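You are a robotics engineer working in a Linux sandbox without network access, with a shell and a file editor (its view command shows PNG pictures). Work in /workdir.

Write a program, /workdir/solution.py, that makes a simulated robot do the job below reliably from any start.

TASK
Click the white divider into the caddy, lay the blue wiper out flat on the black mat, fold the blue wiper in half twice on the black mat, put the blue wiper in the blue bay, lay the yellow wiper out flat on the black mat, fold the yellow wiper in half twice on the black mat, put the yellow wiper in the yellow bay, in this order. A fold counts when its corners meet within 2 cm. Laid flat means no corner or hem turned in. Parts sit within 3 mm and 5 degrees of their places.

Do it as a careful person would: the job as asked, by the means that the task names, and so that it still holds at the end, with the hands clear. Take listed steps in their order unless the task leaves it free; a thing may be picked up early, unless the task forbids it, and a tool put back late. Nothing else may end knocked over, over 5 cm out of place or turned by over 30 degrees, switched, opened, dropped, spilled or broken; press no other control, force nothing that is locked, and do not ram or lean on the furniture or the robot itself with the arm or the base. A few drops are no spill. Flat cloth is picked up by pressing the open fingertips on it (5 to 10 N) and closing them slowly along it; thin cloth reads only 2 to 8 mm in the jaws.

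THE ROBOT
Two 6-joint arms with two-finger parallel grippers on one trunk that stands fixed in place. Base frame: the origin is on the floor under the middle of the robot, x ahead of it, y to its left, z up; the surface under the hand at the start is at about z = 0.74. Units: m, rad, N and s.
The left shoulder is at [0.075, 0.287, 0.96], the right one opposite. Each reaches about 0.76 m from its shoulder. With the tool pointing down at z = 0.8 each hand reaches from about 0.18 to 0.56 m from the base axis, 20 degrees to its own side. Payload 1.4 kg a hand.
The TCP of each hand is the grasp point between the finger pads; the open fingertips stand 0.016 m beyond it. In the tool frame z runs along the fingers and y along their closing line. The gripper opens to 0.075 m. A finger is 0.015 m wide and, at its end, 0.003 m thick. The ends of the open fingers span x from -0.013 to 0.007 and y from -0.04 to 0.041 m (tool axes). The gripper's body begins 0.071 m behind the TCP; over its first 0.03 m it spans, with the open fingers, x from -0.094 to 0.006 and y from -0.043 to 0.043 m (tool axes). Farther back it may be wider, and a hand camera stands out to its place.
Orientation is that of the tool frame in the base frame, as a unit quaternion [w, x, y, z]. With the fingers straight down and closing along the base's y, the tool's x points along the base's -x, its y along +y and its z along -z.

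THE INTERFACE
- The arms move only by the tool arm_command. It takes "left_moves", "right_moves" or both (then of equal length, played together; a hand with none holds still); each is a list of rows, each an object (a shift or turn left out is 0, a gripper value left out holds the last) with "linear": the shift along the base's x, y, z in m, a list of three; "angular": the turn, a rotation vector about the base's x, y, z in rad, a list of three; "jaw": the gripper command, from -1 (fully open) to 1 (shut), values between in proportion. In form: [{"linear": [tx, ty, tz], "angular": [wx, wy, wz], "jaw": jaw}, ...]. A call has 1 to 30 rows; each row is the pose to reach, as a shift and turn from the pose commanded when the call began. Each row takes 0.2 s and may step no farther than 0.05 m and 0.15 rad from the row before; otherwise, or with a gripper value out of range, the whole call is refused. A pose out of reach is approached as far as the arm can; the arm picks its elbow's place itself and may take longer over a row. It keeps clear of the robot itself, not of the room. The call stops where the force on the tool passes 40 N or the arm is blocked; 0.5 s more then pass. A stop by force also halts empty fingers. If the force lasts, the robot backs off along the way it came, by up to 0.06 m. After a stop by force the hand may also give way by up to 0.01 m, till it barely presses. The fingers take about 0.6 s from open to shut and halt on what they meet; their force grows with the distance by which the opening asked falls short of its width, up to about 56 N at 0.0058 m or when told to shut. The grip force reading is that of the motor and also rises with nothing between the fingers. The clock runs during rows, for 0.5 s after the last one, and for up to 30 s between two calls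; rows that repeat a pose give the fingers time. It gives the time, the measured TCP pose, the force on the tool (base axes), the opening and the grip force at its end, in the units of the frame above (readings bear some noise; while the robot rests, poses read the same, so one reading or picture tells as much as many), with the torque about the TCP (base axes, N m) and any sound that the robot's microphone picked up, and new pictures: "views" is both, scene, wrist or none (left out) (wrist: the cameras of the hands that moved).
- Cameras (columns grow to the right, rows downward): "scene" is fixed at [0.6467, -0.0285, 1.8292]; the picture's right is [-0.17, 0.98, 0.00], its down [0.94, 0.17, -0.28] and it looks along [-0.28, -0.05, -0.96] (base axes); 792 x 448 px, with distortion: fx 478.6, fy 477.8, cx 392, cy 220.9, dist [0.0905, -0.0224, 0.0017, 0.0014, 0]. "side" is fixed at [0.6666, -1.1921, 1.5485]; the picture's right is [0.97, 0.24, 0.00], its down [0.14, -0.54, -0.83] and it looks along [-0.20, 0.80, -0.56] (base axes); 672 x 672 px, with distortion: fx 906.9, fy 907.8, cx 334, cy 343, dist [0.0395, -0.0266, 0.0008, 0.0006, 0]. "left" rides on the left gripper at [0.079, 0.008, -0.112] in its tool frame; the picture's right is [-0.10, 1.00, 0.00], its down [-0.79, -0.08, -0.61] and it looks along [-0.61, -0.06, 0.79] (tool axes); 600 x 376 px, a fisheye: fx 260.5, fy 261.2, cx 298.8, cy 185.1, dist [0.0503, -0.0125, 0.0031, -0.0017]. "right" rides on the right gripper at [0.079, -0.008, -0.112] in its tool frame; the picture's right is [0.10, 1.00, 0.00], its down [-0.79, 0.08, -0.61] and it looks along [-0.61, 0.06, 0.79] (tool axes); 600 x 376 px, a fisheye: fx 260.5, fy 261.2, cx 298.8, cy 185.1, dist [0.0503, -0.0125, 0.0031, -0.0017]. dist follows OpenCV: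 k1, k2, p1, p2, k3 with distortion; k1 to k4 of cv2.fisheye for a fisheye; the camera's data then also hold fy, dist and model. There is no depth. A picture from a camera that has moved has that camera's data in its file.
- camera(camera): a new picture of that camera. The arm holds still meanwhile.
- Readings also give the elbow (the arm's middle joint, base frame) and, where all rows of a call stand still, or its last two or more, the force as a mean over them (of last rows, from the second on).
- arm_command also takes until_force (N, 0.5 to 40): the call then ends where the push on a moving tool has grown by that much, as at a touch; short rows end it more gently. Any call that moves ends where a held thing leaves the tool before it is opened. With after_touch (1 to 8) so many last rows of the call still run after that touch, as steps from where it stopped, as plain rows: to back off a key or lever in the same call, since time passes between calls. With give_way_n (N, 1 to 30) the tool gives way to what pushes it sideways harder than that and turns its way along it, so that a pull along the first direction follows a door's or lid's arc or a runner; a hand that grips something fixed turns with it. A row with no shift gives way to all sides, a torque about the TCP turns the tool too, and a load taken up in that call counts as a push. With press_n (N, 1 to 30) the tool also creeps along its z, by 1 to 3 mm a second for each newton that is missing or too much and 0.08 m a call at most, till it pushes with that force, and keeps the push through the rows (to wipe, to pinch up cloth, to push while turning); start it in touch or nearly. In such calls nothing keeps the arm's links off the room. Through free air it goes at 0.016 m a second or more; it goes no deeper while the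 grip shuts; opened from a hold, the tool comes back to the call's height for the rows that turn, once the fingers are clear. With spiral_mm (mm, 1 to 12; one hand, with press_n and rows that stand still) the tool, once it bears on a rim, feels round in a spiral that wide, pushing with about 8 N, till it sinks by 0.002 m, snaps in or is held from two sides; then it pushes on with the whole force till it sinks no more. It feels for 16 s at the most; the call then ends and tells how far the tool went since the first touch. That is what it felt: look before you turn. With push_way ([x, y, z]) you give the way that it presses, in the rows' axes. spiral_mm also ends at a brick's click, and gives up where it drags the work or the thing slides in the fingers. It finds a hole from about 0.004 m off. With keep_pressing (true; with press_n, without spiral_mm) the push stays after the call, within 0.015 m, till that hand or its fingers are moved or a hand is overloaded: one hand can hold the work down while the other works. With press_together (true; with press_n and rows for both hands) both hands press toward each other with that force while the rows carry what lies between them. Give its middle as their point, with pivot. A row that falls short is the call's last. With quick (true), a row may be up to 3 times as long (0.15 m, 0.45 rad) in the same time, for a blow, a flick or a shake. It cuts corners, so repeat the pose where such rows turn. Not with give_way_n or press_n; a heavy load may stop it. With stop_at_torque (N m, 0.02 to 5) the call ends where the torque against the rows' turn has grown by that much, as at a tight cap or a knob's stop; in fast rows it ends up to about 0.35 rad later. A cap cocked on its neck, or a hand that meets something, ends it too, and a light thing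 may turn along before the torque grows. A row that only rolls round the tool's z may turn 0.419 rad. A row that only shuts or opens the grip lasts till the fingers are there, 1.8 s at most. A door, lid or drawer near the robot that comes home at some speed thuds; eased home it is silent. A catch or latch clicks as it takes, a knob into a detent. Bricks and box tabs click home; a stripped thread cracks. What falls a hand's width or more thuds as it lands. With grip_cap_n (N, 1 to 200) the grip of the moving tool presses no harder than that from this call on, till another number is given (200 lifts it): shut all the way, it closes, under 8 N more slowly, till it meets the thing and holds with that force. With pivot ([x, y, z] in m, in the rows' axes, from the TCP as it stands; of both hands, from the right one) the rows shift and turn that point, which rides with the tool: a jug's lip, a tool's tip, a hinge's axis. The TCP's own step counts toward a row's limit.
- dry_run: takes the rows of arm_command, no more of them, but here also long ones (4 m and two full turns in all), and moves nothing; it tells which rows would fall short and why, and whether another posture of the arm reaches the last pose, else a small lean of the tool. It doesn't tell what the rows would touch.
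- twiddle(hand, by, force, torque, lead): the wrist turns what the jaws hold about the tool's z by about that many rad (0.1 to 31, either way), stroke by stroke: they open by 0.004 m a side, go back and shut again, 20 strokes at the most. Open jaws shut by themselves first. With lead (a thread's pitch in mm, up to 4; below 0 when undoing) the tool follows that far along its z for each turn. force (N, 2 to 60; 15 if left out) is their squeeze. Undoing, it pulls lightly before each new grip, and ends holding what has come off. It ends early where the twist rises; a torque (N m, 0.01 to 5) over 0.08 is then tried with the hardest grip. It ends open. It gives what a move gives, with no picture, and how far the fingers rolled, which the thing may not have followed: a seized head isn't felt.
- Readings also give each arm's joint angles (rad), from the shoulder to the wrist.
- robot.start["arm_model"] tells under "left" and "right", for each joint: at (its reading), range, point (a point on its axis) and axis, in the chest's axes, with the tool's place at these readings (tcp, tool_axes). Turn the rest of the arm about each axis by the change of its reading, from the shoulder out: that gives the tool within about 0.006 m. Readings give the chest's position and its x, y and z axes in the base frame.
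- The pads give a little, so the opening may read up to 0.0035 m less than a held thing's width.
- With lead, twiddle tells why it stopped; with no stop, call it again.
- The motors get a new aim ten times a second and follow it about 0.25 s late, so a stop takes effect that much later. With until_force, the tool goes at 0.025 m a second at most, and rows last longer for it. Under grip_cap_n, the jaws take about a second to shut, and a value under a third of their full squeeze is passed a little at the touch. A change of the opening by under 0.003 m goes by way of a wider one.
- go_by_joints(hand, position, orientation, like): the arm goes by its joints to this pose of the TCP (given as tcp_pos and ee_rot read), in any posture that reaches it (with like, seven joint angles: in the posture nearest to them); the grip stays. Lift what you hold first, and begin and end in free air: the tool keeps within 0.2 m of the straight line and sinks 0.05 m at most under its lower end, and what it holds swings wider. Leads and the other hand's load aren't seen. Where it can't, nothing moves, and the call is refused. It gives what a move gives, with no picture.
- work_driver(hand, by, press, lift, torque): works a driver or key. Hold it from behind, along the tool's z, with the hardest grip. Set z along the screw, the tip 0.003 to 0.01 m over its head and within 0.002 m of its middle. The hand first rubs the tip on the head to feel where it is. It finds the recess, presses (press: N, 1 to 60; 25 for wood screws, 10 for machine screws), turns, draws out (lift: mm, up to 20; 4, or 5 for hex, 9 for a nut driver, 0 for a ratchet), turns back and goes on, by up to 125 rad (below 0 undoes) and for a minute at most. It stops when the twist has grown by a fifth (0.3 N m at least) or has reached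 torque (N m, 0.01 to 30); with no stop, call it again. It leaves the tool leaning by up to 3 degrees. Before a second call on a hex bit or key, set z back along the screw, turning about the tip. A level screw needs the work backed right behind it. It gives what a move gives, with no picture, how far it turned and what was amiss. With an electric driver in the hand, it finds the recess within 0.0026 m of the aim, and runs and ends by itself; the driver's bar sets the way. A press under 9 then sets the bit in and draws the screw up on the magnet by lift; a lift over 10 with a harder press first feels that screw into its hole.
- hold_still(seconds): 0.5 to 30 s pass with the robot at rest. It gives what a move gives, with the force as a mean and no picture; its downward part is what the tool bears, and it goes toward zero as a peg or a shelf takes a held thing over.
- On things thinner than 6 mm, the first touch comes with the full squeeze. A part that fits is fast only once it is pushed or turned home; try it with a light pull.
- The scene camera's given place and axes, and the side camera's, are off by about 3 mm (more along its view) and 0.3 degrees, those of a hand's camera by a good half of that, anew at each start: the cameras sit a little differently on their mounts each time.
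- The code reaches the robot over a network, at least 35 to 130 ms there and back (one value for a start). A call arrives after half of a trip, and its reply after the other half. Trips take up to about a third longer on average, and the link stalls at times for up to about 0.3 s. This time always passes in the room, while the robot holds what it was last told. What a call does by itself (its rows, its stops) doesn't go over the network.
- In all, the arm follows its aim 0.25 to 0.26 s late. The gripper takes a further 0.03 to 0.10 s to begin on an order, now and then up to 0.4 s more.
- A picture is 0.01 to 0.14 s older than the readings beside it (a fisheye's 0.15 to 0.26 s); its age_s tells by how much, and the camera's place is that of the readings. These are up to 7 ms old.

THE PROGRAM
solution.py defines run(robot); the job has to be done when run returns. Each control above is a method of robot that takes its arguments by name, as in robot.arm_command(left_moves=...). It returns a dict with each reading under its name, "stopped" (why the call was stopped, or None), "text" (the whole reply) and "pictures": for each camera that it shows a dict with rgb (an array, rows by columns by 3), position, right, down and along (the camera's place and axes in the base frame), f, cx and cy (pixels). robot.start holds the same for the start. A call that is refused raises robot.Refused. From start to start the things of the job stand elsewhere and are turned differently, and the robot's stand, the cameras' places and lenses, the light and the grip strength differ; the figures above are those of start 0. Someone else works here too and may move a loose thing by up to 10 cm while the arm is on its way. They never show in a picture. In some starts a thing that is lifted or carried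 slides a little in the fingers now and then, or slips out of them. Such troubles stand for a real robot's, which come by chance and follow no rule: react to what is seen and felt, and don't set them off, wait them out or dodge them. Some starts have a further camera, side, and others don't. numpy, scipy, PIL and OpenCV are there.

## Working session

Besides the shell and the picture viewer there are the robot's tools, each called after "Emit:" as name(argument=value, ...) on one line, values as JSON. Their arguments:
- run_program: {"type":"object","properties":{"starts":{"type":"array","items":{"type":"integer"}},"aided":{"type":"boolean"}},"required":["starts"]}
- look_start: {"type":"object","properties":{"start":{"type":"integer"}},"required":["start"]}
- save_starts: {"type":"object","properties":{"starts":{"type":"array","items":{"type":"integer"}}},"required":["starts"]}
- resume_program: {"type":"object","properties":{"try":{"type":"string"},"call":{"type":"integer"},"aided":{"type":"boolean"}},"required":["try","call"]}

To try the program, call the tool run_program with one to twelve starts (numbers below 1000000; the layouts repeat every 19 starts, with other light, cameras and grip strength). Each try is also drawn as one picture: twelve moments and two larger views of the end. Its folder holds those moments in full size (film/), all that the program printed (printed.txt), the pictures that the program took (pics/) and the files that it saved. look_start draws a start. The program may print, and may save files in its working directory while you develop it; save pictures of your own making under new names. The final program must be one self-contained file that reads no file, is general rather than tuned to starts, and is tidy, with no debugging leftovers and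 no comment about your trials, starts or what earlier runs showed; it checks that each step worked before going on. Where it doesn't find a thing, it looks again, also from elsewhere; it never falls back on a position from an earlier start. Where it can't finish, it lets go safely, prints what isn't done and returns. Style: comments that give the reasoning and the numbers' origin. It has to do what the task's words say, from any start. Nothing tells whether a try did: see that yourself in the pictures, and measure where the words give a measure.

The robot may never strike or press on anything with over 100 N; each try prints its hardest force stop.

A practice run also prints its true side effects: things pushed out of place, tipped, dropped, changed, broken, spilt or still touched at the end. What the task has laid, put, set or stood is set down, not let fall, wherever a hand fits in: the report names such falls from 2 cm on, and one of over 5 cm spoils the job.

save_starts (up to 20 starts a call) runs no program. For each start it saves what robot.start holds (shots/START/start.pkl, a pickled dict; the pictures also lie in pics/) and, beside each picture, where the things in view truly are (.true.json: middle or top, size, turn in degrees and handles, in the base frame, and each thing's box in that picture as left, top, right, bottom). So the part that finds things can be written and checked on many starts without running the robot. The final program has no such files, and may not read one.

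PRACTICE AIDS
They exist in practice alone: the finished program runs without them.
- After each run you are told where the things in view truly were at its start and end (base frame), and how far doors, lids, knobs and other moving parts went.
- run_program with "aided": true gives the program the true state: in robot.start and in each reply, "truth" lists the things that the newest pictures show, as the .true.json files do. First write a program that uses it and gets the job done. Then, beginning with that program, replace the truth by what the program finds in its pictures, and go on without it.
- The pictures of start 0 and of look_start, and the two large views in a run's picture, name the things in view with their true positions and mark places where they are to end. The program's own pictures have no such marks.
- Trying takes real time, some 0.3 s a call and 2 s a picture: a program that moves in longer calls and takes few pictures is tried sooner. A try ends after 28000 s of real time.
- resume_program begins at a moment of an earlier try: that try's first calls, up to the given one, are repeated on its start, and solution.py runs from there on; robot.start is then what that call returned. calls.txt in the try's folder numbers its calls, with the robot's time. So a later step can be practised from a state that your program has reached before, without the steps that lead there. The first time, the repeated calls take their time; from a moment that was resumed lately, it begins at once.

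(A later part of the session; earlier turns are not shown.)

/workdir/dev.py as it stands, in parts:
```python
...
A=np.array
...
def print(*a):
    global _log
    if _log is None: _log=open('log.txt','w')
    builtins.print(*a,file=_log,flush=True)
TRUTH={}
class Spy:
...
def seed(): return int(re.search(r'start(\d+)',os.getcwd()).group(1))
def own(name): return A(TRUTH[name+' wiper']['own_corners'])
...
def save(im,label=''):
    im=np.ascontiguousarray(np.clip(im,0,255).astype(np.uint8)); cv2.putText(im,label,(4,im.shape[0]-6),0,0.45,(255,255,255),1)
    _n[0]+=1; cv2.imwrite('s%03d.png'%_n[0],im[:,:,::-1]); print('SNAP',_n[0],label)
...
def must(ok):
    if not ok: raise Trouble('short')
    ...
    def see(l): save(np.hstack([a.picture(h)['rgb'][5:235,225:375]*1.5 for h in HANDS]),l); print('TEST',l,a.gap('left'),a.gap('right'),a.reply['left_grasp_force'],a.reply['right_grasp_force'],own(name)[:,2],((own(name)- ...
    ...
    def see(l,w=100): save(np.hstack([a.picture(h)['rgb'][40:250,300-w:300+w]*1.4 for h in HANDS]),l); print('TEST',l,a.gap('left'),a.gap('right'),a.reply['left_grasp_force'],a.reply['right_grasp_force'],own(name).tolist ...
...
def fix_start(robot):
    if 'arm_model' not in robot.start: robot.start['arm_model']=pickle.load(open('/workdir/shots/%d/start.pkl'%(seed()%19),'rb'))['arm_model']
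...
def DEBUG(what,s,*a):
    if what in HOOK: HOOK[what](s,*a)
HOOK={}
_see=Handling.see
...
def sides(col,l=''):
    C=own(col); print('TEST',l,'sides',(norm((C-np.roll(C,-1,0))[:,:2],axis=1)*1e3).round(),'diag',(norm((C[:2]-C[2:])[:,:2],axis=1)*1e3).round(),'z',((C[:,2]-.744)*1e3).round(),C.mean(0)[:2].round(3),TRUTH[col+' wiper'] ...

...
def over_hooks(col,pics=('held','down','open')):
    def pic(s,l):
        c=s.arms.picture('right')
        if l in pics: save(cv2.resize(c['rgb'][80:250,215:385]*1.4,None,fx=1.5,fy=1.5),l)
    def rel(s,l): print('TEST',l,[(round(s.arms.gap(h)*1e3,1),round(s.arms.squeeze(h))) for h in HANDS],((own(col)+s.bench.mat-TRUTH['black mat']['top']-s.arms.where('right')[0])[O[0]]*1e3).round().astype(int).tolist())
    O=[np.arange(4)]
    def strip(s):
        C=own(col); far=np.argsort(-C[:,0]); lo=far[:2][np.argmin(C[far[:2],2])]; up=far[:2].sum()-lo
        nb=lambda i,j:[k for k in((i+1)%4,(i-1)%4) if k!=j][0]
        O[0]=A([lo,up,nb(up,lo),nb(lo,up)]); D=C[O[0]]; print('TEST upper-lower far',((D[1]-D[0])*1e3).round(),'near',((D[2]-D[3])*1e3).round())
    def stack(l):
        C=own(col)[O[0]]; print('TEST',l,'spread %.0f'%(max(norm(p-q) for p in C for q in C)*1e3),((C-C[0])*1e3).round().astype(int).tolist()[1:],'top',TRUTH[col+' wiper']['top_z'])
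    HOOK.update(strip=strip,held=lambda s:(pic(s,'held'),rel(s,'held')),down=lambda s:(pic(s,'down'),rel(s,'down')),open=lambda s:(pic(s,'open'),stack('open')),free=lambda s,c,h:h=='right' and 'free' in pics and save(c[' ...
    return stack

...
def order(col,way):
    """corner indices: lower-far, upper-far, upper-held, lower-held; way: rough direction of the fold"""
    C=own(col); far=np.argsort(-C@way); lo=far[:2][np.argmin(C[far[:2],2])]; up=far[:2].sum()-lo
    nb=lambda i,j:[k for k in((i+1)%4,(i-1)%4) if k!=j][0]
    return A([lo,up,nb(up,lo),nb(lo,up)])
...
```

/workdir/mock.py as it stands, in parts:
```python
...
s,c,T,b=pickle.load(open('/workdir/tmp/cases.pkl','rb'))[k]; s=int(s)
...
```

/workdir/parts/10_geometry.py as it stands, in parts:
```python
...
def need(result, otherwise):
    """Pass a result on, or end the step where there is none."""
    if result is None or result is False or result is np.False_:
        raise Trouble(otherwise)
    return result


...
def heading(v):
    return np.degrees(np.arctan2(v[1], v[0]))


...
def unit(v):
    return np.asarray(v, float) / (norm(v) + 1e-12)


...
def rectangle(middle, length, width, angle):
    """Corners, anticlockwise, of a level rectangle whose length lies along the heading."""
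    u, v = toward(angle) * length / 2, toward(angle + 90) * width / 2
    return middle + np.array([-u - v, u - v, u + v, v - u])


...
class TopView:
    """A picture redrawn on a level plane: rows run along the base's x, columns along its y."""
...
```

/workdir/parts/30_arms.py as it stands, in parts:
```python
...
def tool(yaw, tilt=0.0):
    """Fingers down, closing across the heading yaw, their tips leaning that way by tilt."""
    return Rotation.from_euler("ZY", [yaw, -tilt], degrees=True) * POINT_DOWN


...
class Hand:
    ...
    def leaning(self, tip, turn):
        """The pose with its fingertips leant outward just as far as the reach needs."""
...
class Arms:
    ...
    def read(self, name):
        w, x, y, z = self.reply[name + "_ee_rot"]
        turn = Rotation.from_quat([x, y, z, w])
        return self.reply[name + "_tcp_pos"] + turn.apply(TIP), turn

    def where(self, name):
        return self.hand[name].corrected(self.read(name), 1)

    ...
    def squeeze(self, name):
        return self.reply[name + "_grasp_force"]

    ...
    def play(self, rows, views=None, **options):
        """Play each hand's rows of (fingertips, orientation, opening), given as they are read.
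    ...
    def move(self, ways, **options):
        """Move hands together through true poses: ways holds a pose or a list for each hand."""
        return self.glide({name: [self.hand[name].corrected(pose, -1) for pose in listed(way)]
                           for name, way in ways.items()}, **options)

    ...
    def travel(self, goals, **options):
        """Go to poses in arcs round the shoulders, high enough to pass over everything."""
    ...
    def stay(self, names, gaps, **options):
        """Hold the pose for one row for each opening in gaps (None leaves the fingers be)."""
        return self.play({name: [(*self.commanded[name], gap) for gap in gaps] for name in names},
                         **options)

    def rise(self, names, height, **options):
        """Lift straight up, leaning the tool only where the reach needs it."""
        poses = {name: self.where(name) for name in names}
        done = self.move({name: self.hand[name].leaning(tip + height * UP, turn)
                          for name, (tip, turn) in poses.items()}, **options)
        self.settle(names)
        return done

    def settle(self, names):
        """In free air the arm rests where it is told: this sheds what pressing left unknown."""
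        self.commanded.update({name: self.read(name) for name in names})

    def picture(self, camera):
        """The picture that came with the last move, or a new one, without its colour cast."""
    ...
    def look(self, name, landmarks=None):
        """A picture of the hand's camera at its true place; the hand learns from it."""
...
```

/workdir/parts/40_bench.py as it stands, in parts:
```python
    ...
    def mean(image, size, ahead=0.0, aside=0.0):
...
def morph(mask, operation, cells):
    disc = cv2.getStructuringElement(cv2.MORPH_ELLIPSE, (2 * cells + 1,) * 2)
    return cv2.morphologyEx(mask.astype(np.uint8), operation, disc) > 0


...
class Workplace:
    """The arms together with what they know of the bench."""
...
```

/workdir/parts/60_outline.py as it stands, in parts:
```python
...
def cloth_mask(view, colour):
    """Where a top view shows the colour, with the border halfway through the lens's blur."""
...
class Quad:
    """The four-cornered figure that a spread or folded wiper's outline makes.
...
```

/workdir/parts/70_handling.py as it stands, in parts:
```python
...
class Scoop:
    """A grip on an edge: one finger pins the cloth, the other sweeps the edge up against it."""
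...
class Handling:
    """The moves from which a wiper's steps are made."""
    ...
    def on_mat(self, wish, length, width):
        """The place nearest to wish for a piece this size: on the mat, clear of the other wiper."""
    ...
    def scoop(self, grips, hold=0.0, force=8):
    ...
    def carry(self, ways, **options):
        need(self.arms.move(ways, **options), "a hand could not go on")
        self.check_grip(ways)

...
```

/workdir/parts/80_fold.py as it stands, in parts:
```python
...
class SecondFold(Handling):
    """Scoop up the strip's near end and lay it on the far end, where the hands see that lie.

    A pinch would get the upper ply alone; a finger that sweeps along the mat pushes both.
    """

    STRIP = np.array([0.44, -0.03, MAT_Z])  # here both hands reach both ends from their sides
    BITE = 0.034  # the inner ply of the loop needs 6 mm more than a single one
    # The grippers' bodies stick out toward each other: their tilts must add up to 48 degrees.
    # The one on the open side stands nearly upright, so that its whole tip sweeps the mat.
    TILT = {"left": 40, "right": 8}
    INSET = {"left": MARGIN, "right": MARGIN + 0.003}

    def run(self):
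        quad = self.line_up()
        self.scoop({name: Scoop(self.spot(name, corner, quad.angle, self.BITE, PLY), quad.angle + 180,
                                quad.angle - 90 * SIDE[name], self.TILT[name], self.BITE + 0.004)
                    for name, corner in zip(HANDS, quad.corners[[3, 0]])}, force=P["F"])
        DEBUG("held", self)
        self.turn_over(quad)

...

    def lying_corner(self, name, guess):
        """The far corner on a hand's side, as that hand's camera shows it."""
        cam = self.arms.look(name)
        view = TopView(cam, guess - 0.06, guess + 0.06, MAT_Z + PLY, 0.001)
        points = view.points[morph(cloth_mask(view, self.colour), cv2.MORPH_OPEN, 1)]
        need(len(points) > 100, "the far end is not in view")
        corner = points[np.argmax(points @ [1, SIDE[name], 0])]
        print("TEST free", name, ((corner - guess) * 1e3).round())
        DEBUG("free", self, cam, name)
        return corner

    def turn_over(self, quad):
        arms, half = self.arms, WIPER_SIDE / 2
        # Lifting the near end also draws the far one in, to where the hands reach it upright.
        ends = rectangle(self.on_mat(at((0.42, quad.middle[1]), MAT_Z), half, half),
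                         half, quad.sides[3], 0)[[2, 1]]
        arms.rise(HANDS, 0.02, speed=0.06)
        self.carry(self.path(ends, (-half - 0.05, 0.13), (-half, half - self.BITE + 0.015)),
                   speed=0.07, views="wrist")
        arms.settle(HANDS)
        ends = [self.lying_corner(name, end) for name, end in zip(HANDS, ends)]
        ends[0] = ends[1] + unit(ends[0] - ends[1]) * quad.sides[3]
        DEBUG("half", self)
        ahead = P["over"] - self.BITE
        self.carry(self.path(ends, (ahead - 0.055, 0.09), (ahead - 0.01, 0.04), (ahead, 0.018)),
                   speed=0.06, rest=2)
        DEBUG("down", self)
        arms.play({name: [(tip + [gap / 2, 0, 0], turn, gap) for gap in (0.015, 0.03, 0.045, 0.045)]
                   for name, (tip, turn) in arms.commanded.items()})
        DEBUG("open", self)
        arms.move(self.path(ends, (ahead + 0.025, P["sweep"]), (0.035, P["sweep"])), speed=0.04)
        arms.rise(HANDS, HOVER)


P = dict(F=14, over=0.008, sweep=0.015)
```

```bash
/workdir/lg 119 124 215 'TEST (held|half|off|pressed|ironed|quad)|Error|Trouble|>>'
```

```text
20:31:54
== 119_start2 103 301.5 s
held 3.4/17 [[-10, -48, 43], [-28, -44, 2]]
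half 3.5/9 [[-20, -56, 30], [-37, -40, 10]]
off 74.8/0 spread 37 [[-5, -3, 2], [24, 6, 0], [-10, -6, 8]] moved [-5, -1] top 0.796
>> right hand : row 3 (row 3: the arm can't take that pose from this posture; short by 0.007 m and 0.07 rad)
pressed 0.1/37 spread 37 [[-5, -3, 2], [24, 6, 0], [-10, -6, 8]] moved [-5, -1] top 0.796
ironed 74.9/0 spread 37 [[-5, -3, 2], [24, 6, 0], [-10, -6, 8]] moved [-5, -1] top 0.796
quad [170. 141. 120. 142.]
== 120_start42 70 207.3 s
held 4.2/13 [[-18, -32, 35], [-16, -27, 32]]
half 3.3/10 [[-2, -45, 31], [-3, -39, 28]]
off 75.0/0 spread 52 [[-12, 2, 1], [-19, 16, 32], [-17, 27, 42]] moved [-7, -1] top 0.786
pressed 0.1/41 spread 35 [[-13, -3, 3], [5, 17, 13], [4, 24, 17]] moved [-6, 0] top 0.777
ironed 75.0/0 spread 40 [[-14, -3, 1], [8, 20, 18], [4, 26, 21]] moved [-6, -1] top 0.777
quad [141. 146. 146. 144.]
== 121_start63 77 219.0 s
held 7.2/38 [[-20, -51, 29], [-23, -43, 10]]
half 4.7/27 [[-38, -36, -15], [-20, -20, -22]]
off 74.7/0 spread 60 [[2, -4, 3], [-42, 3, 25], [-53, 21, 3]] moved [-5, -1] top 0.778
>> right hand : row 4 (row 4: the arm can't take that pose from this posture; short by 0.006 m and 0.07 rad)
pressed 0.1/43 spread 60 [[2, -4, 3], [-42, 3, 25], [-53, 21, 3]] moved [-5, -1] top 0.778
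ironed 75.1/0 spread 60 [[2, -4, 3], [-42, 3, 25], [-53, 21, 3]] moved [-5, -1] top 0.778
quad [127. 143. 126. 143.]
== 122_start2 103 305.4 s
held 5.8/12 [[-39, -40, 8], [-36, -34, 1]]
half 4.2/4 [[-29, -50, 8], [-28, -46, 2]]
off 75.1/0 spread 37 [[-5, -3, 3], [-6, -4, 15], [-30, -1, 21]] moved [-1, -4] top 0.78
>> right hand : row 3 (row 3: the arm can't take that pose from this posture; short by 0.004 m and 0.035 rad)
pressed 0.0/40 spread 37 [[-5, -3, 3], [-6, -4, 15], [-30, -1, 21]] moved [-1, -4] top 0.78
ironed 75.0/0 spread 37 [[-5, -3, 3], [-6, -4, 15], [-30, -1, 21]] moved [-1, -4] top 0.78
quad [154. 145. 138. 142.]
== 123_start42 70 212.3 s
held 10.0/43 [[-36, -38, 7], [-32, -36, 9]]
half 4.3/8 [[-30, -41, 4], [-29, -32, 4]]
off 74.7/0 spread 76 [[-11, 2, 2], [-71, -5, 5], [-75, 7, 7]] moved [-8, -2] top 0.784
pressed 0.0/42 spread 78 [[-12, -3, 3], [-53, -11, 3], [-76, 11, 10]] moved [-8, -2] top 0.782
ironed 75.0/0 spread 78 [[-12, -2, 1], [-54, -12, 2], [-76, 11, 9]] moved [-8, -2] top 0.782
quad [140. 151. 127. 143.]
== 124_start63 77 218.8 s
held 6.1/18 [[-30, -44, 15], [-31, -42, 8]]
half 5.2/14 [[-25, -50, 1], [-26, -49, -5]]
off 74.9/0 spread 23 [[2, -4, 2], [3, 1, 16], [-8, -2, 21]] moved [-6, -1] top 0.766
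>> right hand : row 4 (row 4: the arm can't take that pose from this posture; short by 0.011 m and 0.105 rad)
pressed 0.0/42 spread 23 [[2, -4, 2], [3, 1, 16], [-8, -2, 21]] moved [-6, -1] top 0.766
ironed 75.0/0 spread 23 [[2, -4, 2], [3, 1, 16], [-8, -2, 21]] moved [-6, -1] top 0.766
quad [152. 144. 141. 143.]
```

View /workdir/tmp/a.png

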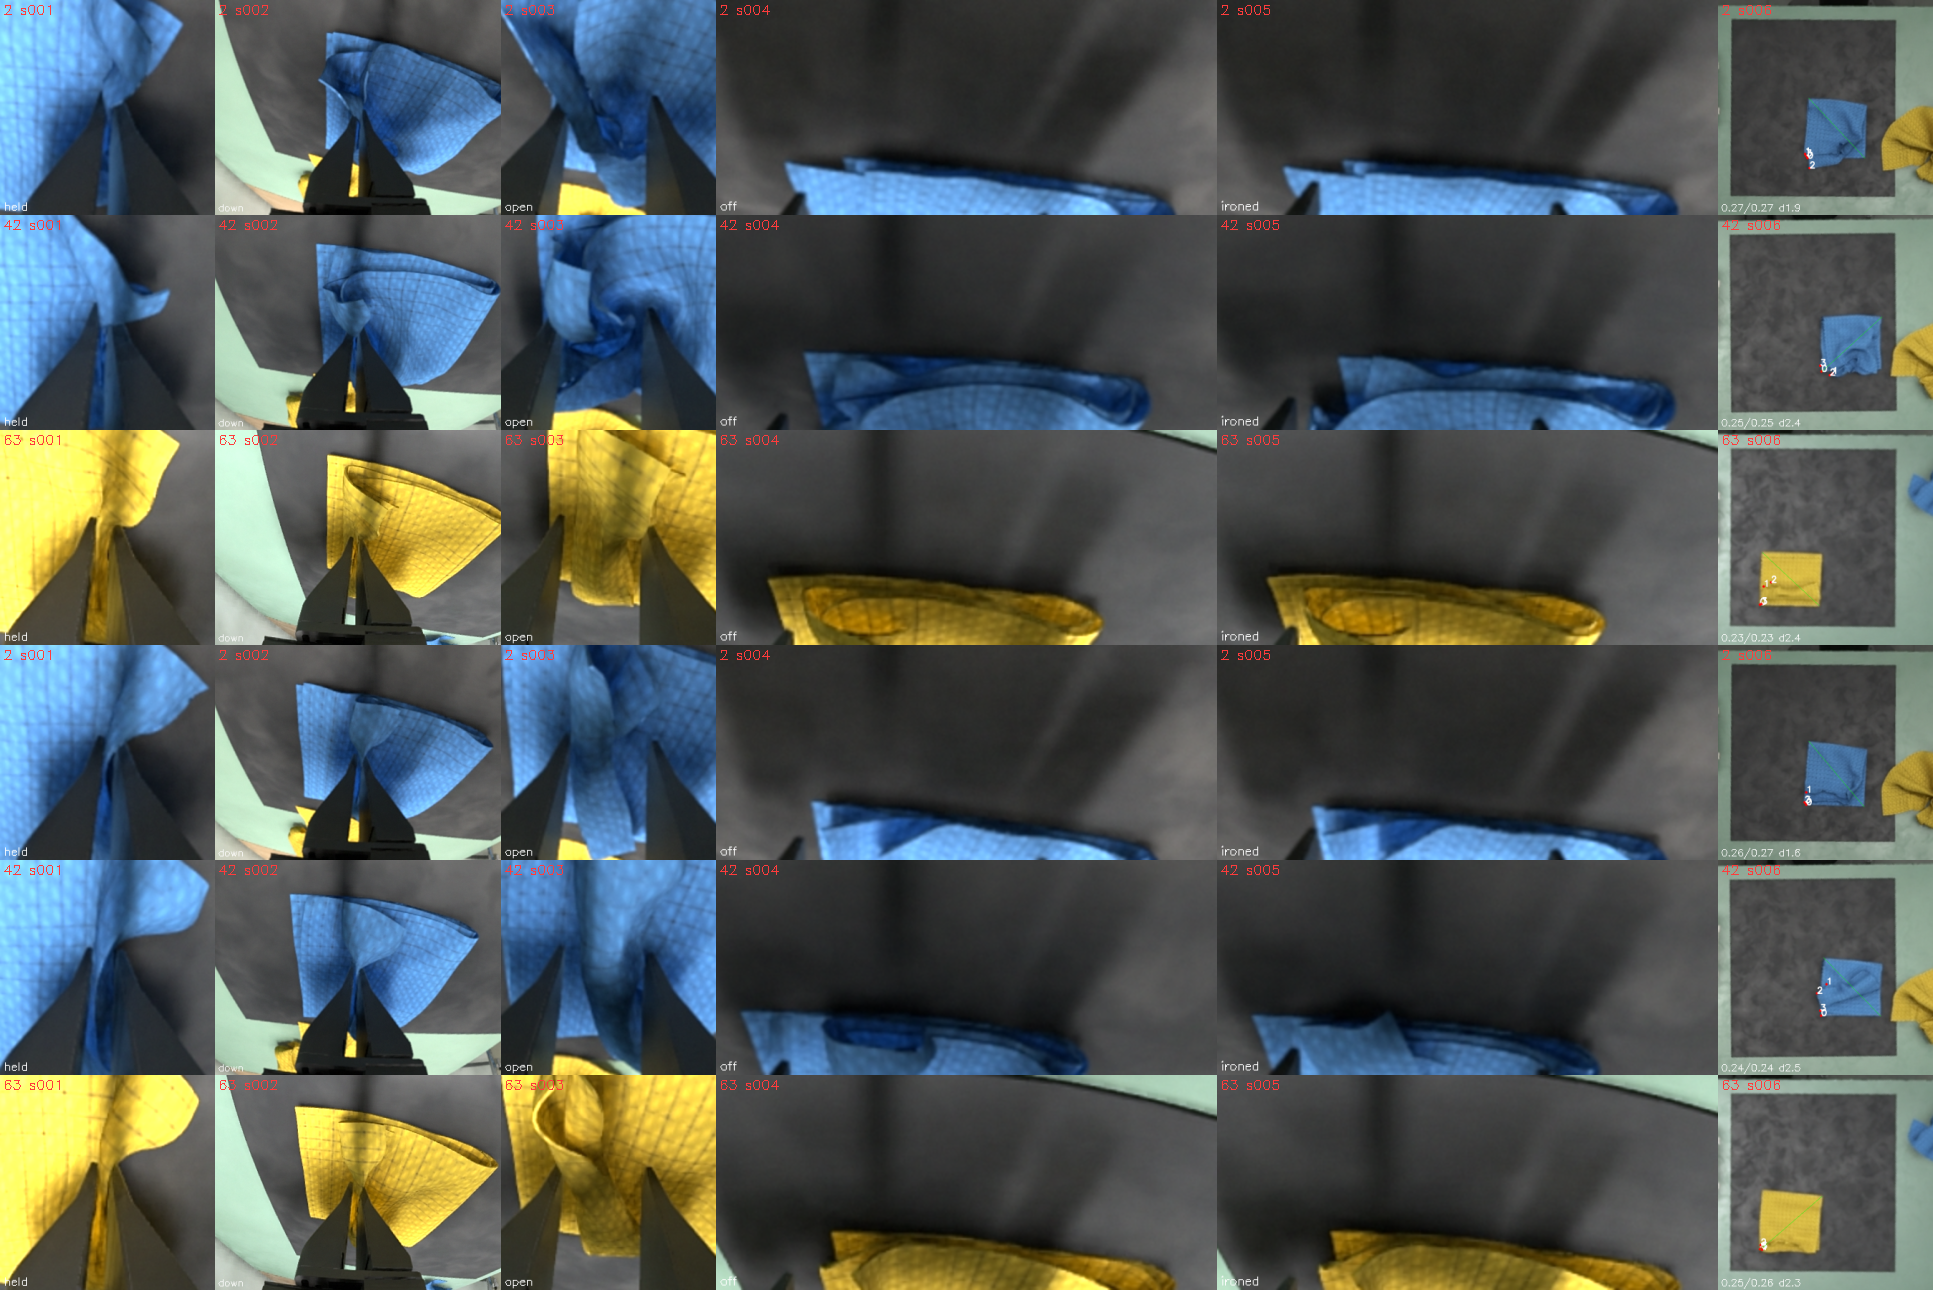

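```bash
cd /workdir; sed -n '27,200p' tmp/80_fold_mpinch.py | sed -n '1,8p;22,70p'; for d in runs/10[7-9]_* runs/11[0-2]_*; do echo == $d; grep -E 'TEST (upper|ruck|held|end|hung |down)|Trouble:' $d/log.txt | cut -c6-120; done;  for d in runs/09[2-9]_* runs/10[0-3]_*; do echo $d $(grep -E 'TEST (moved|end|flat|hung spread)|Trouble:' $d/log.txt | cut -c6-80 | tr '\n' '|' | cut -c1-260); done
```

```text
class SecondFold(Handling):
    STRIP = np.array([0.44, -0.03, MAT_Z])  # here both hands reach it from their sides
    TILT = 28

    def run(self):
        quad = self.line_up()
        self.take(quad)
            self.turn(quad.middle, place, quad.middle + spun([[0.07, 0.04, 0], [-0.09, -0.04, 0]], angle),
                      -angle)
        raise Trouble("the strip cannot be turned")

    def take(self, quad):
        arms = self.arms
        sides = {"left": quad.corners[2:].mean(0), "right": quad.corners[:2].mean(0)}
        self.touch({name: (at(sides[name], MAT_Z) + spun([P["bias"], -SIDE[name] * P["inset"], 1.5 * PLY], quad.angle),
                           tool(quad.angle - 90 * SIDE[name], self.TILT)) for name in HANDS}, 0.074, P["F"])
        arms.stay(HANDS, [*np.linspace(0.074, P["narrow"], 7)[1:], P["narrow"]], press_n=P["F"])
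        DEBUG("ruck", self)
        if P["lift"]:
            arms.rise(HANDS, P["lift"])
            arms.stay(HANDS, [0.01, P["hold"], P["hold"], P["hold"]])
        else:
            arms.stay(HANDS, [0.01, P["hold"], P["hold"], P["hold"]], press_n=P["F"])
        DEBUG("held", self)

    def lay(self, quad):
        drop = WIPER_SIDE / 2 - 0.025
        crease = self.on_mat(at((0.4, quad.middle[1]), MAT_Z), WIPER_SIDE / 2, WIPER_SIDE / 2) - [0.05, 0, 0]

        def path(*stations):
            return {name: [self.hand[name].leaning(
                crease + [ahead, SIDE[name] * (quad.sides[1::2].mean() / 2 - P["inset"] + P["taut"]), height],
                tool(-90 * SIDE[name], self.TILT)) for ahead, height in stations] for name in HANDS}

        self.arms.rise(HANDS, 0.08, speed=0.06)
        self.carry(path((drop + 0.07, drop + 0.035)), speed=0.08, rest=4)
        DEBUG("hung", self)
        self.carry(path((drop + 0.035, drop - 0.005), (drop - 0.03, drop - 0.03), (0.01, 0.022),
                        (0, 0.014)), speed=0.07)
        DEBUG("down", self)
        self.let_go(HANDS, 0.05)


P = dict(F=5, bias=0, inset=0.02, narrow=0.02, lift=0, hold=0, taut=0)
== runs/107_start2
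upper-lower far [-6. -3.  1.] near [-4. -1.  5.]
held [(3.3, 18), (3.8, 17)] [[257, -24, -2], [251, -27, -1], [-6, -21, 22], [-4, -12, -2]]
down [(3.3, 18), (3.6, 15)] [[23, -28, -18], [17, -31, -15], [-8, -25, 18], [-5, -15, -6]]
end spread 40 [[-6, -3, 2], [26, 0, 0], [-11, 4, 15]] top 0.77
== runs/108_start42
upper-lower far [-11.   1.   2.] near [-5. -1. -1.]
held [(3.1, 19), (2.6, 24)] [[264, -21, 1], [252, -20, 3], [0, -13, 2], [0, -2, 1]]
down [(3.0, 19), (2.4, 23)] [[27, -20, -16], [17, -18, -14], [1, -12, 3], [-79, 97, 5]]
end spread 154 [[-10, 1, 1], [6, 7, 18], [-96, 119, 17]] top 0.774
== runs/109_start63
upper-lower far [ 2. -4.  3.] near [5. 0. 2.]
held [(3.2, 56), (5.9, 26)] [[253, -24, 2], [255, -27, 5], [1, -4, 25], [-2, -15, 2]]
down [(3.1, 56), (3.9, 56)] [[25, -15, -17], [24, -22, -14], [1, -8, 25], [0, -19, 1]]
end spread 23 [[-2, -6, 1], [17, -11, 2], [3, -6, 20]] top 0.764
== runs/110_start2
upper-lower far [-6. -3.  1.] near [-4. -1.  5.]
ruck 20.3/0 19.9/0 moved [[-23, -1], [-26, 0], [28, 2], [26, 2]]
held 3.2/56 4.9/8 moved [[-23, 7], [-28, 6], [30, 3], [27, 3]]
hung 3.2/55 4.9/8 spread 31 [[4, -16, 14], [-13, -22, 17], [3, -22, 15]] top 0.916
down spread 37 [[-13, -10, 1], [-35, -12, 0], [-24, -4, 0]] top 0.782
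end spread 37 [[-13, -10, 1], [-35, -12, 0], [-23, -4, 0]] top 0.767
== runs/111_start42
upper-lower far [-11.   1.   2.] near [-5. -1. -1.]
ruck 21.8/3 19.6/1 moved [[-21, 2], [-24, 4], [29, -1], [29, -3]]
held 3.8/58 4.1/58 moved [[-35, -8], [-42, -6], [36, -2], [30, -2]]
hung 3.8/58 4.1/58 spread 31 [[5, 0, 21], [-4, 20, 8], [-7, 24, 5]] top 0.92
down spread 24 [[-14, 4, 2], [-18, 12, 0], [-9, 22, 0]] top 0.783
end spread 24 [[-14, 4, 2], [-18, 12, 0], [-9, 22, 0]] top 0.762
== runs/112_start63
upper-lower far [ 2. -4.  3.] near [5. 0. 2.]
ruck 20.0/0 22.5/1 moved [[-13, 6], [-15, 7], [30, 0], [23, 4]]
held 3.3/56 4.2/6 moved [[-17, 5], [-18, 6], [37, -3], [22, 6]]
hung 3.3/56 4.4/6 spread 51 [[25, -9, 4], [-11, -1, 4], [3, 26, -26]] top 0.919
down spread 43 [[2, -2, 3], [-14, 0, -3], [20, 27, -3]] top 0.782
end spread 43 [[1, -2, 3], [-14, 0, -3], [20, 27, -2]] top 0.766
runs/092_start2 end spread 26 [[0, 0, 0], [-17, -10, 4], [-21, -15, 0], [-16, -6, 6]] top 0|
runs/093_start42 end spread 27 [[0, 0, 0], [-4, 7, -5], [-25, 9, 6], [-16, 0, 7]] top 0.777|
runs/094_start63 rouble: a hand could not get to the ruck|
runs/095_start2 rouble: it is not in the fingers|
runs/096_start42 end spread 165 [[0, 0, 0], [10, 38, -23], [-48, -116, -10], [-61, -77, -22]|
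runs/097_start63 end spread 147 [[0, 0, 0], [-30, -7, 1], [7, 62, -5], [21, 131, 0]] top 0.7|
runs/098_start2 end spread 35 [[0, 0, 0], [-5, -31, 0], [-9, -34, -6], [-19, -9, -2]] top 0|
runs/099_start42 rouble: it is not in the fingers|
runs/100_start63 end spread 24 [[0, 0, 0], [-9, -2, -2], [11, 6, -1], [0, 20, -3]] top 0.774|
runs/101_start2 end spread 20 [[0, 0, 0], [-3, -14, -1], [-8, -18, -7], [-10, -2, 0]] top 0|
runs/102_start42 end spread 174 [[0, 0, 0], [-19, 2, -20], [-80, -154, -8], [-63, -130, -21]|
runs/103_start63 end spread 118 [[0, 0, 0], [-38, 15, 3], [11, 37, 2], [36, 107, 8]] top 0.7|
```

```bash
cd /workdir; cat >> dev.py <<'EOF'

class Strip:
    """truth-based helper for strip experiments"""
    def __init__(s,f,way=(1,0,0)):
        s.f=f; s.a=f.arms; s.col=f.colour; s.quad=Quad(_see(f)); s.e=f.bench.mat-TRUTH['black mat']['top']; s.O=order(s.col,A(way)); s.C=C=s.now()
        N=at(C[2:].mean(0),MAT_Z); s.u=u=unit(at(C[:2].mean(0)-N,0)); v=np.cross(UP,u); s.v=v*np.sign((s.quad.middle-N)@v); s.B=A([u,s.v,UP]).T; s.N=N+u*min((C[2:]-N)@u)
        print('TEST upper-lower far',s.mm(C[1]-C[0]),'held',s.mm(C[2]-C[3]))
    def now(s): return own(s.col)[s.O]+s.e
    def mm(s,x): return (x@s.B*1e3).round().astype(int).tolist()
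    def G(s): return ' '.join('%.1f/%.0f'%(s.a.gap(h)*1e3,s.a.squeeze(h)) for h in HANDS)
    def stack(s,l):
        D=s.now(); print('TEST',l,s.G(),'spread %.0f'%(max(norm(p-q) for p in D for q in D)*1e3),s.mm(D-D[0])[1:],'moved',s.mm(D[0]-s.C[0])[:2],'top',TRUTH[s.col+' wiper']['top_z'])
    def rel(s,l,h): print('TEST',l,s.G(),s.mm(s.now()[2:]-s.a.where(h)[0]))
    def pic(s,l,h='right',wide=True,c=None):
        c=c or s.a.picture(h); save(c['rgb'][0:300,120:480]*1.3 if wide else cv2.resize(c['rgb'][80:250,215:385]*1.4,None,fx=1.5,fy=1.5),l)
def d_regrip(f,inset,bite=0.03,tl=26,tr=40,over=0.0,deep=0.024,zend=0.014):
    S=Strip(f); a=f.arms; u,v=S.u,S.v; an=heading(u); L,R=f.hand['left'],f.hand['right']; W=0.141; half=WIPER_SIDE/2
    f.scoop({'left':Scoop(S.N+u*bite+v*(W-inset)+PLY*UP,an+180,an-90,tl,bite)},0,10); S.pic('held','left'); S.rel('held','left')
    far=at(S.C[:2].mean(0),MAT_Z)-u*0.07; TL=tool(an-90,tl); TR=tool(an+90,tr)
    a.rise(['left'],0.02,speed=0.06)
    f.carry({'left':[L.leaning(far+v*(W-inset)-u*b+UP*z,TL) for b,z in((half+0.05,0.13),(half,half-bite+0.015))]},speed=0.07)
    p=far-u*half+UP*(half-bite)
    a.travel({'right':R.leaning(p-v*0.06+UP*0.03-u*0.05,tool(an+45,tr))},gap=0.07,views='wrist'); S.pic('look',c=a.look('right')); S.rel('up','left')
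    k=S.now()[2:].mean(0); g=k+v*0.026-UP*deep; g=g+u*((p-g)@u)*0.5
    must(a.move({'right':[R.leaning(g-v*0.05+UP*0.02,TR),R.leaning(g,TR)]},speed=0.08,views='wrist')); S.pic('in'); S.rel('in','right')
    a.stay(['right'],[0.04,0.02,0,0],views='wrist'); S.pic('shut'); S.rel('shut','right')
    d=norm(S.now()[2:].mean(0)-a.where('right')[0])/2**0.5
    def path(far,*st): return {'left':[L.leaning(far+v*(W-inset)+u*(x-bite+0.004)+UP*z,TL) for x,z in st],'right':[R.leaning(far+v*cy+u*(x-cz)+UP*z,TR) for x,z in st]}
    cy=cz=d
    f.carry(path(far,(-half+0.04,half-bite+0.01)),speed=0.06,views='wrist'); S.pic('level',c=a.look('right')); a.look('left'); S.rel('level','right')
    r=S.now()[2:].mean(0)-a.where('right')[0]; cy,cz=-r@v,r[2]; far=at(S.now()[:2].mean(0),MAT_Z)
    f.carry(path(far,(over-0.055,0.09),(over-0.01,0.04),(over,zend)),speed=0.06,views='wrist'); S.pic('down'); S.stack('down')
    a.play({h:[(p+u*g/2,T,g) for g in(0.015,0.03,0.045,0.045)] for h,(p,T) in a.commanded.items()},views='wrist'); S.pic('open'); S.stack('open')
    a.rise(HANDS,HOVER); q=Quad(f.see()); S.stack('end'); print('TEST quad',(q.sides*1e3).round())
EOF
cat > solution.py <<'EOF'
import sys; sys.path.insert(0,'/workdir')
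from dev import *
import dev
@guard
def run(robot):
    fix_start(robot); w=Workplace(robot); col='blue' if seed()<57 else 'yellow'
    f=SecondFold(w,col)
    d_regrip(f,{2:0.02,42:0.038}.get(seed(),0.055))
EOF
python3 mock.py 0 0.44,-0.03,0.285,0.142,0 | tail -4
```

```text
TEST open 45.0/0 45.0/0 spread 318 [[0, 142, 0], [-285, 142, 0], [-285, 0, 0]] moved [0, 0] top 0.806
TEST end 45.0/0 45.0/0 spread 318 [[0, 142, 0], [-285, 142, 0], [-285, 0, 0]] moved [0, 0] top 0.806
TEST quad [286. 143. 286. 144.]
mock done 6s
```

Emit:
resume_program(try="089_start2", call=85, aided=true)

```text
start 2: the program ran to its end; ended at 288 s after 12 calls; force stops 0; side effects: wiper blue is still touched; picture: runs/125_start2/film.png
truly, at the start (base frame, m): white divider middle [0.424, -0.333, 0.771], turned 2.0 degrees; blue wiper middle [0.321, 0.248, 0.762], its own corners [[0.276, 0.338, 0.741], [0.282, 0.236, 0.741], [0.331, 0.142, 0.741], [0.39, 0.315, 0.743]], 30% lying open; black mat top [0.47, -0.09, 0.743], turned -90.0 degrees; blue bay top [0.356, -0.46, 0.744], turned -90.0 degrees; yellow wiper middle [0.576, 0.195, 0.758], its own corners [[0.566, 0.26, 0.741], [0.625, 0.181, 0.741], [0.621, 0.081, 0.744], [0.458, 0.233, 0.741]], 33% lying open; yellow bay top [0.544, -0.46, 0.744], turned -90.0 degrees; wiper caddy middle [0.45, -0.46, 0.758], turned -90.0 degrees
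truly, at the end (base frame, m): white divider middle [0.424, -0.333, 0.771], turned 2.0 degrees; blue wiper middle [0.427, -0.005, 0.777], its own corners [[0.532, -0.094, 0.744], [0.354, 0.057, 0.77], [0.318, 0.016, 0.836], [0.525, -0.096, 0.746]], 33% lying open; black mat top [0.47, -0.09, 0.743], turned -90.0 degrees; blue bay top [0.356, -0.46, 0.744], turned -90.0 degrees; yellow wiper middle [0.576, 0.195, 0.758], its own corners [[0.566, 0.26, 0.741], [0.625, 0.181, 0.741], [0.621, 0.081, 0.744], [0.458, 0.233, 0.741]], 33% lying open; yellow bay top [0.544, -0.46, 0.744], turned -90.0 degrees
EXC
```

Emit:
resume_program(try="090_start42", call=52, aided=true)

```text
start 42: the program ran to its end; ended at 196 s after 12 calls; force stops 0; side effects: wiper blue is still touched; picture: runs/126_start42/film.png
truly, at the start (base frame, m): white divider middle [0.428, -0.382, 0.771], turned -3.0 degrees; blue wiper middle [0.319, 0.212, 0.76], its own corners [[0.259, 0.302, 0.741], [0.279, 0.21, 0.741], [0.308, 0.121, 0.741], [0.396, 0.278, 0.743]], 29% lying open; black mat top [0.47, -0.14, 0.743], turned -90.0 degrees; blue bay top [0.356, -0.51, 0.744], turned -90.0 degrees; yellow wiper middle [0.588, 0.162, 0.758], its own corners [[0.612, 0.222, 0.743], [0.636, 0.136, 0.741], [0.6, 0.046, 0.745], [0.488, 0.24, 0.741]], 32% lying open; yellow bay top [0.544, -0.51, 0.744], turned -90.0 degrees; wiper caddy middle [0.45, -0.51, 0.758], turned -90.0 degrees
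truly, at the end (base frame, m): white divider middle [0.428, -0.382, 0.771], turned -3.0 degrees; blue wiper middle [0.421, 0.002, 0.779], its own corners [[0.515, -0.097, 0.744], [0.328, 0.011, 0.821], [0.328, 0.014, 0.826], [0.504, -0.092, 0.746]], 32% lying open; black mat top [0.47, -0.14, 0.743], turned -90.0 degrees; blue bay top [0.356, -0.51, 0.744], turned -90.0 degrees; yellow wiper middle [0.588, 0.162, 0.758], its own corners [[0.612, 0.222, 0.743], [0.636, 0.136, 0.741], [0.6, 0.046, 0.745], [0.488, 0.24, 0.741]], 32% lying open; yellow bay top [0.544, -0.51, 0.744], turned -90.0 degrees
EXC
```

Emit:
resume_program(try="091_start63", call=59, aided=true)

```text
start 63: the program ran to its end; ended at 207 s after 12 calls; force stops 0; side effects: wiper yellow is still touched; picture: runs/127_start63/film.png
truly, at the start (base frame, m): white divider middle [0.374, -0.18, 0.771], turned 0.0 degrees; blue wiper middle [0.258, 0.406, 0.758], its own corners [[0.194, 0.498, 0.741], [0.236, 0.398, 0.741], [0.264, 0.302, 0.741], [0.332, 0.482, 0.743]], 32% lying open; black mat top [0.42, 0.06, 0.743], turned -90.0 degrees; blue bay top [0.306, -0.31, 0.744], turned -90.0 degrees; yellow wiper middle [0.522, 0.423, 0.757], its own corners [[0.493, 0.494, 0.741], [0.582, 0.436, 0.741], [0.597, 0.344, 0.741], [0.404, 0.427, 0.741]], 34% lying open; yellow bay top [0.494, -0.31, 0.744], turned -90.0 degrees; wiper caddy middle [0.4, -0.31, 0.758], turned -90.0 degrees
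truly, at the end (base frame, m): white divider middle [0.374, -0.18, 0.771], turned 0.0 degrees; blue wiper middle [0.258, 0.406, 0.758], its own corners [[0.194, 0.498, 0.741], [0.236, 0.398, 0.741], [0.264, 0.302, 0.741], [0.333, 0.481, 0.743]], 32% lying open; black mat top [0.42, 0.06, 0.743], turned -90.0 degrees; blue bay top [0.306, -0.31, 0.744], turned -90.0 degrees; yellow wiper middle [0.421, 0.015, 0.779], its own corners [[0.53, -0.064, 0.75], [0.325, 0.002, 0.835], [0.337, 0.024, 0.82], [0.528, -0.06, 0.747]], 33% lying open; yellow bay top [0.494, -0.31, 0.744], turned -90.0 degrees; wiper caddy middle [0.4, -0.31, 0.758], turned -90.0 degrees
EXC
```

```bash
/workdir/lg 125 127 200
```

```text
20:38:42
== 125_start2 97 288.3 s
upper-lower far [-6, -3, 1] held [-4, -1, 5]
held 2.3/42 29.9/0 [[-31, -97, 0], [-26, -95, -3]]
up 2.3/42 70.1/0 [[-73, -38, -29], [-36, 32, -100]]
>> right hand : row 13 (row 13: the arm would meet the other arm; short by 0.013 m and 0.0 rad)
File "solution.py", line 8, in run
File "/workdir/dev.py", line 417, in d_regrip
File "/workdir/dev.py", line 88, in must
dev.Trouble: short
== 126_start42 64 195.6 s
upper-lower far [-11, 1, 2] held [-5, -1, -1]
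held 2.5/36 30.1/0 [[-33, -80, -5], [-27, -76, -3]]
up 2.4/36 69.9/0 [[-61, -20, -19], [-55, -24, -34]]
>> right hand : row 12 (row 12: the arm would meet the other arm; short by 0.011 m and 0.0 rad)
File "solution.py", line 8, in run
File "/workdir/dev.py", line 417, in d_regrip
File "/workdir/dev.py", line 88, in must
dev.Trouble: short
== 127_start63 71 206.7 s
upper-lower far [2, -4, 3] held [5, 0, 2]
held 3.8/57 30.4/0 [[-23, -83, -1], [-29, -82, -7]]
up 3.8/56 70.2/0 [[-55, -37, -29], [-45, -12, -45]]
>> right hand : row 10 (row 10: the arm would meet the other arm; short by 0.013 m and 0.0 rad)
File "solution.py", line 8, in run
File "/workdir/dev.py", line 417, in d_regrip
File "/workdir/dev.py", line 88, in must
dev.Trouble: short
```

View /workdir/tmp/a.png

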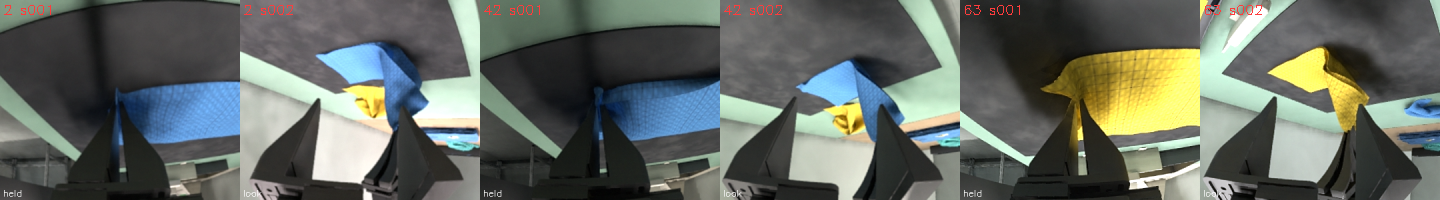

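```bash
cd /workdir; python3 - <<'EOF'
s=open('parts/80_fold.py').read()
i=s.index("    def lying_corner")
s=s[:i]+'''    def lying_corner(self, name, guess):
        """The lying end's corner on a hand's side, as that hand's camera shows it."""
        cam = self.arms.look(name)
        view = TopView(cam, guess - 0.07, guess + 0.07, MAT_Z + PLY, 0.001)
        points = view.points[morph(cloth_mask(view, self.colour), cv2.MORPH_OPEN, 1)]
        need(len(points) > 100, "the lying end is not in view")
        corner = points[np.argmax(points @ [-1, SIDE[name], 0])]
        print("TEST free", name, ((corner - guess) * 1e3).round())
        DEBUG("free", self, cam, name)
        return corner

    def lay_in_two(self, quad):
        arms, half, drop = self.arms, WIPER_SIDE / 2, WIPER_SIDE - self.BITE
        ends = rectangle(self.on_mat(at((0.42, quad.middle[1]), MAT_Z), half + 0.04, half),
                         half, quad.sides[3], 0)[[3, 0]]
        arms.rise(HANDS, 0.02, speed=0.06)
        above = quad.middle[0] - ends[0][0]
        self.carry(self.path(ends, (above - 0.03, 0.13), (above - 0.03, drop + 0.03), (-0.03, drop + 0.02)),
                   speed=0.08, rest=5)
        DEBUG("hung", self)
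        self.carry(self.path(ends, (0.015, drop - 0.012), (half + 0.015, drop - half + 0.005),
                             (half - 0.02, drop - half - 0.005)), speed=0.07, views="wrist")
        arms.settle(HANDS)
        ends = [self.lying_corner(name, end) for name, end in zip(HANDS, ends)]
        ends[0] = ends[1] + unit(ends[0] - ends[1]) * quad.sides[3]
        DEBUG("half", self)
        ahead = self.BITE - P["over"]
        self.carry(self.path(ends, (ahead + 0.04, 0.07), (ahead + 0.008, 0.04), (ahead, 0.024)),
                   speed=0.06, rest=2)
        DEBUG("down", self)
        arms.play({name: [(tip - [gap / 2, 0, 0], turn, gap) for gap in (0.015, 0.03, 0.05, 0.05)]
                   for name, (tip, turn) in arms.commanded.items()})
        DEBUG("open", self)
        arms.rise(HANDS, HOVER)


P = dict(F=14, over=-0.004)
'''
s=s.replace("self.turn_over(quad)","self.lay_in_two(quad)").replace("BITE = 0.034 ","BITE = 0.044 ")
open('parts/80_fold.py','w').write(s)
s=open('dev.py').read()
s=s.replace("    HOOK.update(strip=strip,held=lambda s:(pic(s,'held'),rel(s,'held')),","    HOOK.update(strip=strip,hung=lambda s:(pic(s,'hung'),rel(s,'hung')),half=lambda s:rel(s,'half'),held=lambda s:(pic(s,'held'),rel(s,'held')),")
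s=s.replace("save(c['rgb'][20:280,80:400]*1.3,'free')","save(c['rgb'][20:280,180:520]*1.3,'free')")
open('dev.py','w').write(s)
EOF
cat > solution.py <<'EOF'
import sys; sys.path.insert(0,'/workdir')
from dev import *
import dev
@guard
def run(robot):
    fix_start(robot); w=Workplace(robot); col='blue' if seed()<57 else 'yellow'
    stack=over_hooks(col,('held','hung','free','down','open')); Handling.see=dev._see
    f=SecondFold(w,col); f.run(); q=Quad(dev.see(f)); stack('end'); print('TEST quad',(q.sides*1e3).round())
EOF
python3 mock.py 0 0.44,-0.03,0.285,0.142,0 | tail -4
```

```text
TEST open spread 318 [[0, 142, 0], [-285, 142, 0], [-285, 0, 0]] top 0.806
TEST end spread 318 [[0, 142, 0], [-285, 142, 0], [-285, 0, 0]] top 0.806
TEST quad [286. 143. 286. 144.]
mock done 7s
```

Emit:
resume_program(try="089_start2", call=85, aided=true)

```text
start 2: the program ran to its end; ended at 304 s after 20 calls; force stops 0; side effects: none; picture: runs/128_start2/film.png
truly, at the start (base frame, m): white divider middle [0.424, -0.333, 0.771], turned 2.0 degrees; blue wiper middle [0.321, 0.248, 0.762], its own corners [[0.276, 0.338, 0.741], [0.282, 0.236, 0.741], [0.331, 0.142, 0.741], [0.39, 0.315, 0.743]], 30% lying open; black mat top [0.47, -0.09, 0.743], turned -90.0 degrees; blue bay top [0.356, -0.46, 0.744], turned -90.0 degrees; yellow wiper middle [0.576, 0.195, 0.758], its own corners [[0.566, 0.26, 0.741], [0.625, 0.181, 0.741], [0.621, 0.081, 0.744], [0.458, 0.233, 0.741]], 33% lying open; yellow bay top [0.544, -0.46, 0.744], turned -90.0 degrees; wiper caddy middle [0.45, -0.46, 0.758], turned -90.0 degrees
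truly, at the end (base frame, m): white divider middle [0.424, -0.333, 0.771], turned 2.0 degrees; blue wiper middle [0.399, -0.026, 0.75], its own corners [[0.317, -0.086, 0.744], [0.337, -0.075, 0.747], [0.326, -0.077, 0.752], [0.351, -0.112, 0.746]], 28% lying open; black mat top [0.47, -0.09, 0.743], turned -90.0 degrees; blue bay top [0.356, -0.46, 0.744], turned -90.0 degrees; yellow wiper middle [0.576, 0.195, 0.758], its own corners [[0.566, 0.26, 0.741], [0.625, 0.181, 0.741], [0.621, 0.081, 0.744], [0.458, 0.233, 0.741]], 33% lying open; yellow bay top [0.544, -0.46, 0.744], turned -90.0 degrees; wiper caddy middle [0.45, -0.46, 0.758], turned -90.0 degrees; folded blue t-shirt middle [0.452, 0.801, 0.769], turned -89.0 degrees
```

Emit:
resume_program(try="090_start42", call=52, aided=true)

```text
start 42: the program ran to its end; ended at 212 s after 21 calls; force stops 0; side effects: none; picture: runs/129_start42/film.png
truly, at the start (base frame, m): white divider middle [0.428, -0.382, 0.771], turned -3.0 degrees; blue wiper middle [0.319, 0.212, 0.76], its own corners [[0.259, 0.302, 0.741], [0.279, 0.21, 0.741], [0.308, 0.121, 0.741], [0.396, 0.278, 0.743]], 29% lying open; black mat top [0.47, -0.14, 0.743], turned -90.0 degrees; blue bay top [0.356, -0.51, 0.744], turned -90.0 degrees; yellow wiper middle [0.588, 0.162, 0.758], its own corners [[0.612, 0.222, 0.743], [0.636, 0.136, 0.741], [0.6, 0.046, 0.745], [0.488, 0.24, 0.741]], 32% lying open; yellow bay top [0.544, -0.51, 0.744], turned -90.0 degrees; wiper caddy middle [0.45, -0.51, 0.758], turned -90.0 degrees
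truly, at the end (base frame, m): white divider middle [0.428, -0.382, 0.771], turned -3.0 degrees; blue wiper middle [0.399, -0.084, 0.752], its own corners [[0.315, -0.142, 0.745], [0.349, -0.146, 0.748], [0.349, -0.149, 0.749], [0.336, -0.149, 0.752]], 24% lying open; black mat top [0.47, -0.14, 0.743], turned -90.0 degrees; blue bay top [0.356, -0.51, 0.744], turned -90.0 degrees; yellow wiper middle [0.588, 0.162, 0.758], its own corners [[0.612, 0.222, 0.743], [0.636, 0.136, 0.741], [0.6, 0.046, 0.745], [0.488, 0.24, 0.741]], 32% lying open; yellow bay top [0.544, -0.51, 0.744], turned -90.0 degrees; wiper caddy middle [0.45, -0.51, 0.758], turned -90.0 degrees; folded blue t-shirt middle [0.452, 0.751, 0.769], turned -89.0 degrees; folded blue t-shirt middle [0.46, 0.742, 0.749], turned -91.0 degrees
```

Emit:
resume_program(try="091_start63", call=59, aided=true)

```text
start 63: the program ran to its end; ended at 220 s after 19 calls; force stops 0; side effects: none; picture: runs/130_start63/film.png
truly, at the start (base frame, m): white divider middle [0.374, -0.18, 0.771], turned 0.0 degrees; blue wiper middle [0.258, 0.406, 0.758], its own corners [[0.194, 0.498, 0.741], [0.236, 0.398, 0.741], [0.264, 0.302, 0.741], [0.332, 0.482, 0.743]], 32% lying open; black mat top [0.42, 0.06, 0.743], turned -90.0 degrees; blue bay top [0.306, -0.31, 0.744], turned -90.0 degrees; yellow wiper middle [0.522, 0.423, 0.757], its own corners [[0.493, 0.494, 0.741], [0.582, 0.436, 0.741], [0.597, 0.344, 0.741], [0.404, 0.427, 0.741]], 34% lying open; yellow bay top [0.494, -0.31, 0.744], turned -90.0 degrees; wiper caddy middle [0.4, -0.31, 0.758], turned -90.0 degrees
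truly, at the end (base frame, m): white divider middle [0.374, -0.18, 0.771], turned 0.0 degrees; blue wiper middle [0.258, 0.406, 0.758], its own corners [[0.194, 0.498, 0.741], [0.236, 0.398, 0.741], [0.264, 0.302, 0.741], [0.333, 0.481, 0.743]], 32% lying open; black mat top [0.42, 0.06, 0.743], turned -90.0 degrees; blue bay top [0.306, -0.31, 0.744], turned -90.0 degrees; yellow wiper middle [0.402, 0.02, 0.751], its own corners [[0.339, -0.078, 0.744], [0.343, -0.065, 0.746], [0.446, 0.038, 0.76], [0.302, 0.016, 0.744]], 32% lying open; yellow bay top [0.494, -0.31, 0.744], turned -90.0 degrees; wiper caddy middle [0.4, -0.31, 0.758], turned -90.0 degrees
```

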